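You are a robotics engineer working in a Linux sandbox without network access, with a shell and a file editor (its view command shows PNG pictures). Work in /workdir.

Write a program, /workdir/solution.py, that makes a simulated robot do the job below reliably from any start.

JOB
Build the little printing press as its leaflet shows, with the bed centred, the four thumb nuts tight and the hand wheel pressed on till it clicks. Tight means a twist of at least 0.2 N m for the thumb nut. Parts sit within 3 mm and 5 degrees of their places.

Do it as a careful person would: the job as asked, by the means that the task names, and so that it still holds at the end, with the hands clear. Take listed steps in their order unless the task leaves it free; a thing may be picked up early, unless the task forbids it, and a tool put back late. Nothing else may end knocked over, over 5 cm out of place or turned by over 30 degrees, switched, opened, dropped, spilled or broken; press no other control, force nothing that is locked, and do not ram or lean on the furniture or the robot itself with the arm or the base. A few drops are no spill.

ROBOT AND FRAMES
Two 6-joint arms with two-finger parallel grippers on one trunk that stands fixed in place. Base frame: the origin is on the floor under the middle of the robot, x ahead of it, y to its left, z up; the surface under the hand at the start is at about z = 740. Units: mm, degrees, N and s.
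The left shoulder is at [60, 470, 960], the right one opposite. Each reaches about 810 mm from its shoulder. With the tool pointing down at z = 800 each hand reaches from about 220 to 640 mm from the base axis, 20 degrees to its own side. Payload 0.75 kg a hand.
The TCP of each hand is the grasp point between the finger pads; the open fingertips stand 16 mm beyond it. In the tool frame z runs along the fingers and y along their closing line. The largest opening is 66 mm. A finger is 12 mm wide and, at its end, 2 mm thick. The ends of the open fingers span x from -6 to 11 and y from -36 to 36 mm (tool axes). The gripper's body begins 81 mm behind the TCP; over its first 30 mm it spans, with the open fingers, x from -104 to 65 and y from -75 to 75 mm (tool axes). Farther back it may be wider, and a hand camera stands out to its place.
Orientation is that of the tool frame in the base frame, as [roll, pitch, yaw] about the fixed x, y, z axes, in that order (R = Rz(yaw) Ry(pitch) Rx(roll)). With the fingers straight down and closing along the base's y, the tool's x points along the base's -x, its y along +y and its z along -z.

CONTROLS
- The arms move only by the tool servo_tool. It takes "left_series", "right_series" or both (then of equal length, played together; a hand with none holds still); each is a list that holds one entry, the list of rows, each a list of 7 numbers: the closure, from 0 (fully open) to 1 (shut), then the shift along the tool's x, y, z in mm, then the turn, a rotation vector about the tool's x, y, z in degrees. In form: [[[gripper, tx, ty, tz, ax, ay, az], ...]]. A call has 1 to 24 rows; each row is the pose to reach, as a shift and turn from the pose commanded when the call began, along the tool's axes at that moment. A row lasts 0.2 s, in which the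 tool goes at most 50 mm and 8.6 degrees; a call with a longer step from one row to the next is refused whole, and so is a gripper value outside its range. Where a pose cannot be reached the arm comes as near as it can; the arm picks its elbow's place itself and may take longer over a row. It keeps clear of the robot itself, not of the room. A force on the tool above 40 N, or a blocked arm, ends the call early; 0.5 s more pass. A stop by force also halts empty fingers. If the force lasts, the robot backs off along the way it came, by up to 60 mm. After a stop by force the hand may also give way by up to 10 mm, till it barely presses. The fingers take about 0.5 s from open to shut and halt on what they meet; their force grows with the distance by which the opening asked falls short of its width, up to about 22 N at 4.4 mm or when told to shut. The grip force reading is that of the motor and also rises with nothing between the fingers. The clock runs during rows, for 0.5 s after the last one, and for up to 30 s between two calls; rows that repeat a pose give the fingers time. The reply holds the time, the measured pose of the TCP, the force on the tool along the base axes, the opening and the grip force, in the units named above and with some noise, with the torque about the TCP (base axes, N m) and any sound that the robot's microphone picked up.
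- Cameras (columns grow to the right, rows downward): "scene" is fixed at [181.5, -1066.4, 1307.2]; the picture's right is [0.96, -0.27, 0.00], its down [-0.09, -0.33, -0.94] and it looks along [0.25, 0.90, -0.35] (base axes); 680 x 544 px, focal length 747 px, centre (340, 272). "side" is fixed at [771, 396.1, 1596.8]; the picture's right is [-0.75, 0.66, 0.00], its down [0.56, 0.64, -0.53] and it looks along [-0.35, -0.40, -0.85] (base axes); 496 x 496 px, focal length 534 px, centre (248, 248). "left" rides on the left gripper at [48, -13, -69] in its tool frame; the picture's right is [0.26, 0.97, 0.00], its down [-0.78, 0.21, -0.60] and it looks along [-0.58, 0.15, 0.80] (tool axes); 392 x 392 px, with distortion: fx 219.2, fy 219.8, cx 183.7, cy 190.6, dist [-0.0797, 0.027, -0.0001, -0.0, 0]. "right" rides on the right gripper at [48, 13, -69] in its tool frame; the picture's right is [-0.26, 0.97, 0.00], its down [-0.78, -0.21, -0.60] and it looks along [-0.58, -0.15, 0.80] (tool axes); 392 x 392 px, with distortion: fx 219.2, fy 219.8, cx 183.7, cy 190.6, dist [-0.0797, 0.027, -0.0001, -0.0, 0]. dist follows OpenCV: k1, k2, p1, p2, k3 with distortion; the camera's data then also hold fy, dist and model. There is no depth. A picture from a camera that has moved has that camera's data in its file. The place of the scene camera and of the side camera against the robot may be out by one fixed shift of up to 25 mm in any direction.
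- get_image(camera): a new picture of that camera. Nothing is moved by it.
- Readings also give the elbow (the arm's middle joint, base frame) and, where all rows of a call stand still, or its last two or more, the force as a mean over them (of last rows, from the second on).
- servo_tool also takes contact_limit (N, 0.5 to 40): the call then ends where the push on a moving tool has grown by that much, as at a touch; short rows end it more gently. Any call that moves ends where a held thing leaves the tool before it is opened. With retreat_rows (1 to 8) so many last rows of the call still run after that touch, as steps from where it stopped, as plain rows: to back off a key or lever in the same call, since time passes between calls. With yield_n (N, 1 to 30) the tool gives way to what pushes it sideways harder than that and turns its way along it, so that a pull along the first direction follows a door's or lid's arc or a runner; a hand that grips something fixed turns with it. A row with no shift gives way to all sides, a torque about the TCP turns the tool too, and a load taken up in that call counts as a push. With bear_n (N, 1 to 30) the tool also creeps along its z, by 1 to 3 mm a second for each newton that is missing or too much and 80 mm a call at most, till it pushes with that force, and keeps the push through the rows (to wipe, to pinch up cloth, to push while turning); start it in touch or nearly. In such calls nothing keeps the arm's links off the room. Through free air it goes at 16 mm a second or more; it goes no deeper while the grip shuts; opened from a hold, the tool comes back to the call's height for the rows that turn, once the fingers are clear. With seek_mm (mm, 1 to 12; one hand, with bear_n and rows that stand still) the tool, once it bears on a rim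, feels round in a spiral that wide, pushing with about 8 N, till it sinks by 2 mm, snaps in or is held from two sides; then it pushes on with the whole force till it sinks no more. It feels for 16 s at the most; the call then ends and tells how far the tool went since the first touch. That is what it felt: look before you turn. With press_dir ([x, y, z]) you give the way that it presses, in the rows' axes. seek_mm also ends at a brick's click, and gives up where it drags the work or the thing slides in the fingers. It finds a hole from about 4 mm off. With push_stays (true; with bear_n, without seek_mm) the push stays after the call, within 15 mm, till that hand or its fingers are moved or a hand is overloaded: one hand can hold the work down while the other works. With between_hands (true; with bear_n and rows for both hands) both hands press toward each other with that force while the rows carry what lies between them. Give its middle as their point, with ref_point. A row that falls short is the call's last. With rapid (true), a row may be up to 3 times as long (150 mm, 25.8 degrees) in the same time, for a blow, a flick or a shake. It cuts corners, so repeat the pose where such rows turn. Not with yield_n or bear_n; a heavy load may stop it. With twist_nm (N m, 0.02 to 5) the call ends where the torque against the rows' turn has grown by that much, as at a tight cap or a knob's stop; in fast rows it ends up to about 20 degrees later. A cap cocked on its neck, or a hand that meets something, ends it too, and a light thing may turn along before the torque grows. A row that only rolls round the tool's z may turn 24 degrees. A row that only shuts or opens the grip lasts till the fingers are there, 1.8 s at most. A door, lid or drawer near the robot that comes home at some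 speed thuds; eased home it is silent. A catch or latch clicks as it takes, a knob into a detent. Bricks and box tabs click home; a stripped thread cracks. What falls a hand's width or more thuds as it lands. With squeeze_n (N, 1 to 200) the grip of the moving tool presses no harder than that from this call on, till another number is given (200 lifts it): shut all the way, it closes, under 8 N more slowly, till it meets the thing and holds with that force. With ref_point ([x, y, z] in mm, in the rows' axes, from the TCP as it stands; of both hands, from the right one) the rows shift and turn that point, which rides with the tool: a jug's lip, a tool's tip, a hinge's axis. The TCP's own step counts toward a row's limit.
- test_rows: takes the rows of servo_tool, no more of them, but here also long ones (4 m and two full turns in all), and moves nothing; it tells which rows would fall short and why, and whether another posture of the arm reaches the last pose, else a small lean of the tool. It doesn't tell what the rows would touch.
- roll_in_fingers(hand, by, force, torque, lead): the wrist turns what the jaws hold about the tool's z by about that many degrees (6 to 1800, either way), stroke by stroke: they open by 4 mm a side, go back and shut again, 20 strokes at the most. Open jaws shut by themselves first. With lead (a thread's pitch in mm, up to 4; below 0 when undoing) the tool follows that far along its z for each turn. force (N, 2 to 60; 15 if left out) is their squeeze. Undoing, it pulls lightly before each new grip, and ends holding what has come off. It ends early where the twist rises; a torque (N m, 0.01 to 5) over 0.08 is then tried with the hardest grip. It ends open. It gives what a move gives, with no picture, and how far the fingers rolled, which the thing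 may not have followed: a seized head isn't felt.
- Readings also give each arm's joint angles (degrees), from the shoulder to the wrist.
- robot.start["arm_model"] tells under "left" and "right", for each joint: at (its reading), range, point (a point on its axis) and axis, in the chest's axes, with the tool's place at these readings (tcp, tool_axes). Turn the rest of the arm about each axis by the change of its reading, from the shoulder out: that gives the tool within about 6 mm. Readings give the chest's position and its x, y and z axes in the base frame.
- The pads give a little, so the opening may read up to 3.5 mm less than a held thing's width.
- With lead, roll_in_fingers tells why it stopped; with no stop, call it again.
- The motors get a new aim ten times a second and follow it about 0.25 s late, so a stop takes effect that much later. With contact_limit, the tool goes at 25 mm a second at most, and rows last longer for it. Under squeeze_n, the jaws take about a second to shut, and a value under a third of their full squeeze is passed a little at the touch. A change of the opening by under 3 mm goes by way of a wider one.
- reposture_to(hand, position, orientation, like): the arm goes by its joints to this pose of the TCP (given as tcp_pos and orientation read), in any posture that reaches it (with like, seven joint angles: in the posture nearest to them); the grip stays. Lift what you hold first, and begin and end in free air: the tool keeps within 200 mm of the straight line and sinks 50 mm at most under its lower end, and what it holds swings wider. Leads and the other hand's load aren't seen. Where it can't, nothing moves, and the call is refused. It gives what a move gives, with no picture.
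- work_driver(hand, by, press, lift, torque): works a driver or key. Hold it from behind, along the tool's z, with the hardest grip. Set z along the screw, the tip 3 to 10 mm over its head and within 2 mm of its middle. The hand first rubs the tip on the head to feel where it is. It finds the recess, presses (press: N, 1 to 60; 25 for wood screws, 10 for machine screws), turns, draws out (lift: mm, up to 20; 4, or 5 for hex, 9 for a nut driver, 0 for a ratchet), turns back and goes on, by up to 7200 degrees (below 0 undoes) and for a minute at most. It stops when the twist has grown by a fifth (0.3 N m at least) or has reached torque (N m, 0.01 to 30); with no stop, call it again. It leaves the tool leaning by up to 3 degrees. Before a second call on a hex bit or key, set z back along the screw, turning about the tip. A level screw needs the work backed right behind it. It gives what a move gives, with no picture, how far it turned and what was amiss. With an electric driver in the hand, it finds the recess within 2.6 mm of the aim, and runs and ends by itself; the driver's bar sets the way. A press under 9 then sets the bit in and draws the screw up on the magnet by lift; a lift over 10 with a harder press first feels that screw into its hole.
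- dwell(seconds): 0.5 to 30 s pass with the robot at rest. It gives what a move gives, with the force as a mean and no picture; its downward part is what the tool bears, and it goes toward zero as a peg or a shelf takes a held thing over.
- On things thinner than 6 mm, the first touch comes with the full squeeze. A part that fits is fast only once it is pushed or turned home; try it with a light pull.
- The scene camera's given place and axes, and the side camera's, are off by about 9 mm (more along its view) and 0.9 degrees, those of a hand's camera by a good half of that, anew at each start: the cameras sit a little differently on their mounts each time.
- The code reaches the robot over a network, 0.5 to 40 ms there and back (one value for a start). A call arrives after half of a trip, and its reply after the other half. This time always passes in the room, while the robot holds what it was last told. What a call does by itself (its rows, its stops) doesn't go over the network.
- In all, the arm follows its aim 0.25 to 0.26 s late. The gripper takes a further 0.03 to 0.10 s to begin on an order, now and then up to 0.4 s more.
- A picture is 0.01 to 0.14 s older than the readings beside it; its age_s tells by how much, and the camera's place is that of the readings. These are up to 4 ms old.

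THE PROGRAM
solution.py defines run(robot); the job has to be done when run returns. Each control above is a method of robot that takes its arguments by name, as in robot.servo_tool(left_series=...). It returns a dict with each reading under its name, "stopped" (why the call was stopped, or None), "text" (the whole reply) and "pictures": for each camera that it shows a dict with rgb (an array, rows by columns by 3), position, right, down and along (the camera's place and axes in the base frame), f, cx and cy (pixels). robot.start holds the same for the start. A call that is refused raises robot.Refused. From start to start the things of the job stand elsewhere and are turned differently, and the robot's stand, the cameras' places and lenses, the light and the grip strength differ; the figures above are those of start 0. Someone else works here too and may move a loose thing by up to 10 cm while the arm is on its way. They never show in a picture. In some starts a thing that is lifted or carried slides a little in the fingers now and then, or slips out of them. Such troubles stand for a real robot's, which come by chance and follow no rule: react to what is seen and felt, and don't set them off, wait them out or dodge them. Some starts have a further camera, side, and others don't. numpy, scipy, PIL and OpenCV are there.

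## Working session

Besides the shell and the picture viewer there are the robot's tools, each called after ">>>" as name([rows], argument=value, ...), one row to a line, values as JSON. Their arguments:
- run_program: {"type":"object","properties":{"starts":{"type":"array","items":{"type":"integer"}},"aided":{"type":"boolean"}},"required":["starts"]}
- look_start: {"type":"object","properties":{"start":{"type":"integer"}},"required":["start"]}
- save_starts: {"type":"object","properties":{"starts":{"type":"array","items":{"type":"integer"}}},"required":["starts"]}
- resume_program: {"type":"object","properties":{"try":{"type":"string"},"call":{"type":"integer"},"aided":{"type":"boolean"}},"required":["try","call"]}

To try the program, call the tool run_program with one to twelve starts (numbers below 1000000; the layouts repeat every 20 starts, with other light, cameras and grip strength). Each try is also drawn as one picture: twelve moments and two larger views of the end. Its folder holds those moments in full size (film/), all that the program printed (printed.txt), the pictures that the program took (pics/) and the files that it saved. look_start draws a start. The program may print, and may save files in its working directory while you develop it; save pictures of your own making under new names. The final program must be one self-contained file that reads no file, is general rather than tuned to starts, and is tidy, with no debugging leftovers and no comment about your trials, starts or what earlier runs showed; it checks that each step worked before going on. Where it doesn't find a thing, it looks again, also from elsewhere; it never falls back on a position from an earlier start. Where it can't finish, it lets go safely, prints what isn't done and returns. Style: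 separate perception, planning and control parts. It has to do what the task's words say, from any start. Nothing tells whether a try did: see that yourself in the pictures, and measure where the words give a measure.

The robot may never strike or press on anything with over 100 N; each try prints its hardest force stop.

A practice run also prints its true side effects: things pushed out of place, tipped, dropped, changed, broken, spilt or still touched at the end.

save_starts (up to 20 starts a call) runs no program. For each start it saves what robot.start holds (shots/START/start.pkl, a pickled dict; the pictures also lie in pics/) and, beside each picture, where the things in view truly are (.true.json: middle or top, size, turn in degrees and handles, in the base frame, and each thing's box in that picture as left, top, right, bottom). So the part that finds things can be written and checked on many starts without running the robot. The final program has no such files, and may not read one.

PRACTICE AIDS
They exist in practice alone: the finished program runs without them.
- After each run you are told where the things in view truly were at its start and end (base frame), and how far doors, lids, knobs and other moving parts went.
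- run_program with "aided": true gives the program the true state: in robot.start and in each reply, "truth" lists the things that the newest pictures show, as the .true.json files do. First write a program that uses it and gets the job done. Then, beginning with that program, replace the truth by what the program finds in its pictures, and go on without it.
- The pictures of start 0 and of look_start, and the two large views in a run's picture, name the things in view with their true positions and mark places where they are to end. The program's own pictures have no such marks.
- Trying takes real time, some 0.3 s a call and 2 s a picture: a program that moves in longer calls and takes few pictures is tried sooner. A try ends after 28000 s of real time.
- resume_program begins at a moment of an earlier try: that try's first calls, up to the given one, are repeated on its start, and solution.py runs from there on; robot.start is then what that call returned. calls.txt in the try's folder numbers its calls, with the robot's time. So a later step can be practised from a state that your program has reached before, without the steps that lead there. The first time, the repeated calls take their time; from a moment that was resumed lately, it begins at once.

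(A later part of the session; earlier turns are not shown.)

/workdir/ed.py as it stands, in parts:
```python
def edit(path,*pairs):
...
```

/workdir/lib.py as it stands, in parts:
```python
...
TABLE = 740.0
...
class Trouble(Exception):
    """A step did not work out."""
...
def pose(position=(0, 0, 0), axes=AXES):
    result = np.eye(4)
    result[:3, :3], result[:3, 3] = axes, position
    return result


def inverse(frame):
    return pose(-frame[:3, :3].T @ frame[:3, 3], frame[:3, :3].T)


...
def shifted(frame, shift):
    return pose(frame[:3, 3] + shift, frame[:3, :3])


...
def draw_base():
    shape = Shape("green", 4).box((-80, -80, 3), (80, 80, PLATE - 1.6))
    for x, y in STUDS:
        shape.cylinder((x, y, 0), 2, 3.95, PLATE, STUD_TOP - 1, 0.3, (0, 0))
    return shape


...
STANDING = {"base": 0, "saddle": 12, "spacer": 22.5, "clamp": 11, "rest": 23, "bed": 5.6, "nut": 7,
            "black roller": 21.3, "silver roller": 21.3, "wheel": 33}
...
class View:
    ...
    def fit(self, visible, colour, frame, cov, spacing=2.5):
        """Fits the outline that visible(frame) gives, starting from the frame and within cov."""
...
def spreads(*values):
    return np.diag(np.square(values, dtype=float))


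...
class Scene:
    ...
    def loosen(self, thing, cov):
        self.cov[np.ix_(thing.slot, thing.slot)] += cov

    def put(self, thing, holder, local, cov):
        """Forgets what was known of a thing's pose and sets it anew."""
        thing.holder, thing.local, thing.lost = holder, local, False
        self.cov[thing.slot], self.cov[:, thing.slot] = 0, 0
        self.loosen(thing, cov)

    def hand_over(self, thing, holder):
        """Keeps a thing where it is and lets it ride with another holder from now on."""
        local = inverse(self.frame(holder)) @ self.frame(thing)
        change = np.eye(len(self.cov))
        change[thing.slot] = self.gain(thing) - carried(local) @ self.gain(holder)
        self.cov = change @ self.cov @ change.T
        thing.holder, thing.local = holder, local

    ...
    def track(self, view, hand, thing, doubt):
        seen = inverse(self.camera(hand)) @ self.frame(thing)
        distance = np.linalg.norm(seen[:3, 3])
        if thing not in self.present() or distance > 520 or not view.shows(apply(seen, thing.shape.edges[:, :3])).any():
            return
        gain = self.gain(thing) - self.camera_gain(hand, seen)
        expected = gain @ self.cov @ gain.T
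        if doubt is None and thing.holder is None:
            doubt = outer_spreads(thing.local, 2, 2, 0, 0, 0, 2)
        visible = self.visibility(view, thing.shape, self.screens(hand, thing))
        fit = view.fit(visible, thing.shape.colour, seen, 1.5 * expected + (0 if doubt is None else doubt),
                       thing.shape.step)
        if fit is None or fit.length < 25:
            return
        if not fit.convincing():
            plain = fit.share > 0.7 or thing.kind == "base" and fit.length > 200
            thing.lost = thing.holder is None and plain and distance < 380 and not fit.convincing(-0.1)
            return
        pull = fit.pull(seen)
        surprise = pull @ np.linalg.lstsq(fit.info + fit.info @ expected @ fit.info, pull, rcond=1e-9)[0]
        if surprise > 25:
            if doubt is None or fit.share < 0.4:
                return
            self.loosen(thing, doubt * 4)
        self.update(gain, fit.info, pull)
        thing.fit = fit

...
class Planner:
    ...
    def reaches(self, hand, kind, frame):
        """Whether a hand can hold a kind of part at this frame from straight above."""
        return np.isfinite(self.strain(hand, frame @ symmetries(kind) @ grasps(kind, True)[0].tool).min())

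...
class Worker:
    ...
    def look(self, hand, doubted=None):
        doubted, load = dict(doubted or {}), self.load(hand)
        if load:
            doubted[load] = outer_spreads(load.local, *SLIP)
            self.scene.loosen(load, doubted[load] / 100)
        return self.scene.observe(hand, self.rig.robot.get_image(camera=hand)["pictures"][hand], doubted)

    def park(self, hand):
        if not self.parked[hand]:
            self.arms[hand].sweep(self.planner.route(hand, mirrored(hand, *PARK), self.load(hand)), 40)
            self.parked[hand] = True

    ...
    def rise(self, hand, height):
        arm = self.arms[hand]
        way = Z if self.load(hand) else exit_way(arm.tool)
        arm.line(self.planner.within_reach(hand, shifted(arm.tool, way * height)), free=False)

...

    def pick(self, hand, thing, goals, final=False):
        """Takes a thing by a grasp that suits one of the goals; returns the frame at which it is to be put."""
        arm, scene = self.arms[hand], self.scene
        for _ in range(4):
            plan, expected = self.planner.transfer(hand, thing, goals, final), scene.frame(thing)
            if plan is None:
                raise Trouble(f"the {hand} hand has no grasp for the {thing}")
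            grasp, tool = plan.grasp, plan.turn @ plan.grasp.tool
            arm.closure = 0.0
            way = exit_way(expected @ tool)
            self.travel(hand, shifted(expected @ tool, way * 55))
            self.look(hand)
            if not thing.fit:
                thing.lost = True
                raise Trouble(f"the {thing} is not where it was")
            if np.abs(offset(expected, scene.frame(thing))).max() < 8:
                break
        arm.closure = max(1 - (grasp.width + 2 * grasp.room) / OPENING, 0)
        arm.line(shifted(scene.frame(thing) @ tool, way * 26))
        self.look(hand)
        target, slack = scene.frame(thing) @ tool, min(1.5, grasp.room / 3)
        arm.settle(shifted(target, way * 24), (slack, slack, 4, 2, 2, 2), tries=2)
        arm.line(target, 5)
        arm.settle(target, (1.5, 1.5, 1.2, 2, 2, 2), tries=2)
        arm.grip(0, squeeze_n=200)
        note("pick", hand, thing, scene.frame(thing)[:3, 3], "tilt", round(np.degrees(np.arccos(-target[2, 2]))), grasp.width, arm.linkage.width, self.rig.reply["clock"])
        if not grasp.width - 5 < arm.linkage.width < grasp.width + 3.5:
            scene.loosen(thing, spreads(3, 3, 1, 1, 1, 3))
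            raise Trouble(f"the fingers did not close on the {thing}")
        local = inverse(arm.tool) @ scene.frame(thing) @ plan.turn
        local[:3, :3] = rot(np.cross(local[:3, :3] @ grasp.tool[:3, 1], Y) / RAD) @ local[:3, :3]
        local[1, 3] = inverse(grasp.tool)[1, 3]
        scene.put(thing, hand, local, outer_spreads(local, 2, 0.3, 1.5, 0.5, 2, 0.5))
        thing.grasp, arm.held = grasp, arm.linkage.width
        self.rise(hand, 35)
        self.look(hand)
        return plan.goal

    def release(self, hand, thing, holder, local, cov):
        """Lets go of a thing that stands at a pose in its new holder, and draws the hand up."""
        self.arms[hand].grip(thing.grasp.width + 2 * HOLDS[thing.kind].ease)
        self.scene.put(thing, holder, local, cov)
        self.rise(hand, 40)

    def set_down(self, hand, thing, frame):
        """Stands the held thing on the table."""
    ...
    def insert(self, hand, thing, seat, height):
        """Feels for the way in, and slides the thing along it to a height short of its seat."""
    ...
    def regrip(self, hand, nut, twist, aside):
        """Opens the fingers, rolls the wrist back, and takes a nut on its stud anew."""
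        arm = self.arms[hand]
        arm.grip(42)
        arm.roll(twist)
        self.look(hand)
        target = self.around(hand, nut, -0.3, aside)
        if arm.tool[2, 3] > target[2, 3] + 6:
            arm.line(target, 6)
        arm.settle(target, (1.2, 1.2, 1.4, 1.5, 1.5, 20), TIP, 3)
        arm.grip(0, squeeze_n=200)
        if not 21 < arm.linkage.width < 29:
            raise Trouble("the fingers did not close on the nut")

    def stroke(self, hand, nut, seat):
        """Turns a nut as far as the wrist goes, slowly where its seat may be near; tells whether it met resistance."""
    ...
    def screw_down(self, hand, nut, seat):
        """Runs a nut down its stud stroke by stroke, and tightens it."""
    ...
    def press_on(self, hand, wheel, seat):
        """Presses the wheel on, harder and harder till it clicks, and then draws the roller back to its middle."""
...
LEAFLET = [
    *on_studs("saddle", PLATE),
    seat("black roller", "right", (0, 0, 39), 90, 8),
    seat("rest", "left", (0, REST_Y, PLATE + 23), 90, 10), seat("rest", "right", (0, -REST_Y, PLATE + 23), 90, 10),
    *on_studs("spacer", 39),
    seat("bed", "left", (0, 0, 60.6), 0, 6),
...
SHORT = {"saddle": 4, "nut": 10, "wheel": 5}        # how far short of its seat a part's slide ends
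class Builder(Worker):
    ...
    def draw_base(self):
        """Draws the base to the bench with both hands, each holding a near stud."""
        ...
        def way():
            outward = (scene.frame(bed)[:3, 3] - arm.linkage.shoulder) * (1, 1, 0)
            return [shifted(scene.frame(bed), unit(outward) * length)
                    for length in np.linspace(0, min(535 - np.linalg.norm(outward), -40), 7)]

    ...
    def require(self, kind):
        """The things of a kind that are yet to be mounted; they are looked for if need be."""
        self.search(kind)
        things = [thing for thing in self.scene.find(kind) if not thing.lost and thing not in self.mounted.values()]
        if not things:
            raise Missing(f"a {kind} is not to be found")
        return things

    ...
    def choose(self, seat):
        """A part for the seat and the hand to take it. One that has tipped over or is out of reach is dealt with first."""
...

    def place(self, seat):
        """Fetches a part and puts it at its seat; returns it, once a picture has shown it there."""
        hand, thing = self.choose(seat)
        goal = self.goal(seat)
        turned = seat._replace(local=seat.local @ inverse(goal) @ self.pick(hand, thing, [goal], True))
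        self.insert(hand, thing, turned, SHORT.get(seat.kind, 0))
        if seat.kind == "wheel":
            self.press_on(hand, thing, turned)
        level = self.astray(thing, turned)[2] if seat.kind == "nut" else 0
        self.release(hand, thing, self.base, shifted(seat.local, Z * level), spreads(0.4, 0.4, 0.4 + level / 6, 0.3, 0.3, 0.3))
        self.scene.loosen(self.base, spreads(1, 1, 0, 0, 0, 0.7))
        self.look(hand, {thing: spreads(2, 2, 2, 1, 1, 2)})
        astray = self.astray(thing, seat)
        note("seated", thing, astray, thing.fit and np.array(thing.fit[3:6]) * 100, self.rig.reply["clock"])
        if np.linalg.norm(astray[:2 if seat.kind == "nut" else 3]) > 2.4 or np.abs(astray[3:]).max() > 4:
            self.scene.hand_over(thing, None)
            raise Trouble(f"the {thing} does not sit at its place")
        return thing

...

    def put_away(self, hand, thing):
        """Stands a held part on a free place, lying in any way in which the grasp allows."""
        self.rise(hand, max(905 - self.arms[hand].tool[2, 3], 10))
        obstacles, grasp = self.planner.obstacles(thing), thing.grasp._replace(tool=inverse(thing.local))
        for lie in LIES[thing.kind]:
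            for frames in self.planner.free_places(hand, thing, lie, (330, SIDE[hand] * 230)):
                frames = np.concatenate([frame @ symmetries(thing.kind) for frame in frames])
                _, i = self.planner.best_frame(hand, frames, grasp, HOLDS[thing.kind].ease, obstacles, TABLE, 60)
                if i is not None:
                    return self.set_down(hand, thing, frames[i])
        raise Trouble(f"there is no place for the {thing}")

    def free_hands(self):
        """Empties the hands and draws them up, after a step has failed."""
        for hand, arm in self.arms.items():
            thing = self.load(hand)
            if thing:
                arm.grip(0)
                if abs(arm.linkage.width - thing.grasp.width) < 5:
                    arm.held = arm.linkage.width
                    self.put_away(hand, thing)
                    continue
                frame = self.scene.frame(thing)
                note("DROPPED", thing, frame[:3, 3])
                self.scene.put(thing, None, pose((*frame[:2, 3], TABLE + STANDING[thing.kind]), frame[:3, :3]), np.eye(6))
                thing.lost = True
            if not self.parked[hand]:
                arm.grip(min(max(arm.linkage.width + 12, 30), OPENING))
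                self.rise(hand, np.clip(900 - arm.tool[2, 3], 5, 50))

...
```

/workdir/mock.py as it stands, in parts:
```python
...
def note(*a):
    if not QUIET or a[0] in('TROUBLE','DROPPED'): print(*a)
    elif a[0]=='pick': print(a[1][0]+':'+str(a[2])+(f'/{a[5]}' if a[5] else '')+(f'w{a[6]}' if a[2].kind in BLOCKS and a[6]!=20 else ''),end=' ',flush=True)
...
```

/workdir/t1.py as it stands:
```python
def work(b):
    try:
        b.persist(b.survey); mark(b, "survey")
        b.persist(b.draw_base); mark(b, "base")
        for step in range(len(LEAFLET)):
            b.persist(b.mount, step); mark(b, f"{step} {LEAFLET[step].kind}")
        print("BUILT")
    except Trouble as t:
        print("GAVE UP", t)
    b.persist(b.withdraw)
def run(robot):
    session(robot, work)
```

```bash
cd /workdir && python3 - <<'E'
from ed import edit
edit('src/e_hand.py',
('''    def pick(self, hand, thing, goals, final=False):
        """Takes a thing by''','''    def take(self, hand, thing, goals, final=False):
        """Grips a thing by'''),
('''            scene.loosen(thing, spreads(3, 3, 1, 1, 1, 3))
''','''            thing.lost = thing.holder is None
'''),
('''            if not thing.fit:
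                thing.lost = True
''','''            if not thing.fit:
                (thing.holder or thing).lost = True
'''),
('''        thing.grasp, arm.held = grasp, arm.linkage.width
        self.rise(hand, 35)
        self.look(hand)
        return plan.goal
''','''        thing.grasp, arm.held = grasp, arm.linkage.width
        return plan.goal

    def pick(self, hand, thing, goals, final=False):
        goal = self.take(hand, thing, goals, final)
        self.rise(hand, 35)
        self.look(hand)
        return goal
'''),
('''        if not 21 < arm.linkage.width < 29:
''','''        if not 21 < arm.linkage.width < 29:
            if not nut.fit and arm.linkage.width < 12:
                self.lose(nut)
'''),
('''    def park(self, hand):''','''    def lose(self, thing):
        """Notes that a thing has fallen, somewhere below where it was."""
        frame = self.scene.frame(thing)
        note("DROPPED", thing, frame[:3, 3])
        self.scene.put(thing, None, pose((*frame[:2, 3], TABLE + STANDING[thing.kind]), frame[:3, :3]), np.eye(6))
        thing.lost = True

    def park(self, hand):'''))
edit('src/f_job.py',
(("    def place(self","    def put_away"),'''    def leave(self, hand, thing, seat):
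        """Lets go of a part at its seat, and checks in a picture that it sits there."""
        level = self.astray(thing, seat)[2] if seat.kind in ("nut", "wheel") else 0
        self.release(hand, thing, self.base, shifted(seat.local, seat.way[:, 2] * level),
                     spreads(0.4, 0.4, 0.4 + abs(level) / 6, 0.3, 0.3, 0.3))
        self.scene.loosen(self.base, spreads(1, 1, 0, 0, 0, 0.7))
        self.look(hand, {thing: spreads(2, 2, 2, 1, 1, 2)})
        astray = self.astray(thing, seat)
        note("seated", thing, astray, thing.fit and np.array(thing.fit[3:6]) * 100, self.rig.reply["clock"])
        if seat.kind != "wheel" and (np.linalg.norm(astray[:2 if seat.kind == "nut" else 3]) > 2.4 or np.abs(astray[3:]).max() > 4):
            self.scene.hand_over(thing, None)
            raise Trouble(f"the {thing} does not sit at its place")

    def mount(self, step):
        """Does a step of the leaflet, or what a failed try has left of it."""
        seat = LEAFLET[step]
        self.require("base")
        if not self.planner.reaches(seat.hand, seat.kind, shifted(self.goal(seat), Z * seat.entry * seat.way[2, 2])):
            self.draw_base()
        if step in self.mounted and self.mounted[step].holder is None:
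            del self.mounted[step]
        hand, thing = (seat.hand, self.mounted[step]) if step in self.mounted else self.choose(seat)
        if step not in self.mounted or seat.kind == "wheel":
            goal = self.goal(seat)
            grip = self.take if step in self.mounted else self.pick
            turned = seat._replace(local=seat.local @ inverse(goal) @ grip(hand, thing, [goal], True))
            if step not in self.mounted:
                self.insert(hand, thing, turned, SHORT.get(seat.kind, 0))
                self.mounted[step] = thing
            if seat.kind == "wheel":
                self.press_on(hand, thing, turned)
            self.leave(hand, thing, seat)
        if seat.kind == "nut":
            self.screw_down(seat.hand, thing, seat)

'''),
('''                    return self.set_down(hand, thing, frames[i])
''','''                    self.set_down(hand, thing, frames[i])
                    thing.lost = True
                    return
'''),
('''lying in any way in which the grasp allows."""''','''in any way that the grasp allows, to be looked at afresh."""'''),
(('''            if thing:
                arm.grip(0)''','''            if not self.parked[hand]:'''),'''            if thing:
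                arm.grip(0)
                if abs(arm.linkage.width - thing.grasp.width) > 5:
                    self.lose(thing)
                elif thing in self.mounted.values():
                    self.scene.hand_over(thing, self.base)
                else:
                    arm.held = arm.linkage.width
                    self.put_away(hand, thing)
'''),
("thing not in self.mounted.values()]","thing.holder is None]"),
)
E
./mk.sh t1.py; sed -n '/def require/,/def goal/p' lib.py; timeout 200 python3 mock.py "[4]" | cut -c1-300
```

```text
    def require(self, kind):
        """The things of a kind that are yet to be mounted; they are looked for if need be."""
        self.search(kind)
        things = [thing for thing in self.scene.find(kind) if not thing.lost and thing.holder is None]
        if not things:
            raise Missing(f"a {kind} is not to be found")
        return things

    def goal(self, seat):
===== 4 []
l:spacer r:saddle l:saddle/24 r:saddle r:black roller/24 l:rest r:rest l:spacer r:spacer l:bed/32    NEAR left base 0.3 797.5 ['mount', 'leave', 'release', 'grip', 'play']
r:silver roller/37 l:clamp r:clamp l:nut l:nut r:nut r:nut/16 r:nut r:wheel clock 1079 cpu 26
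```

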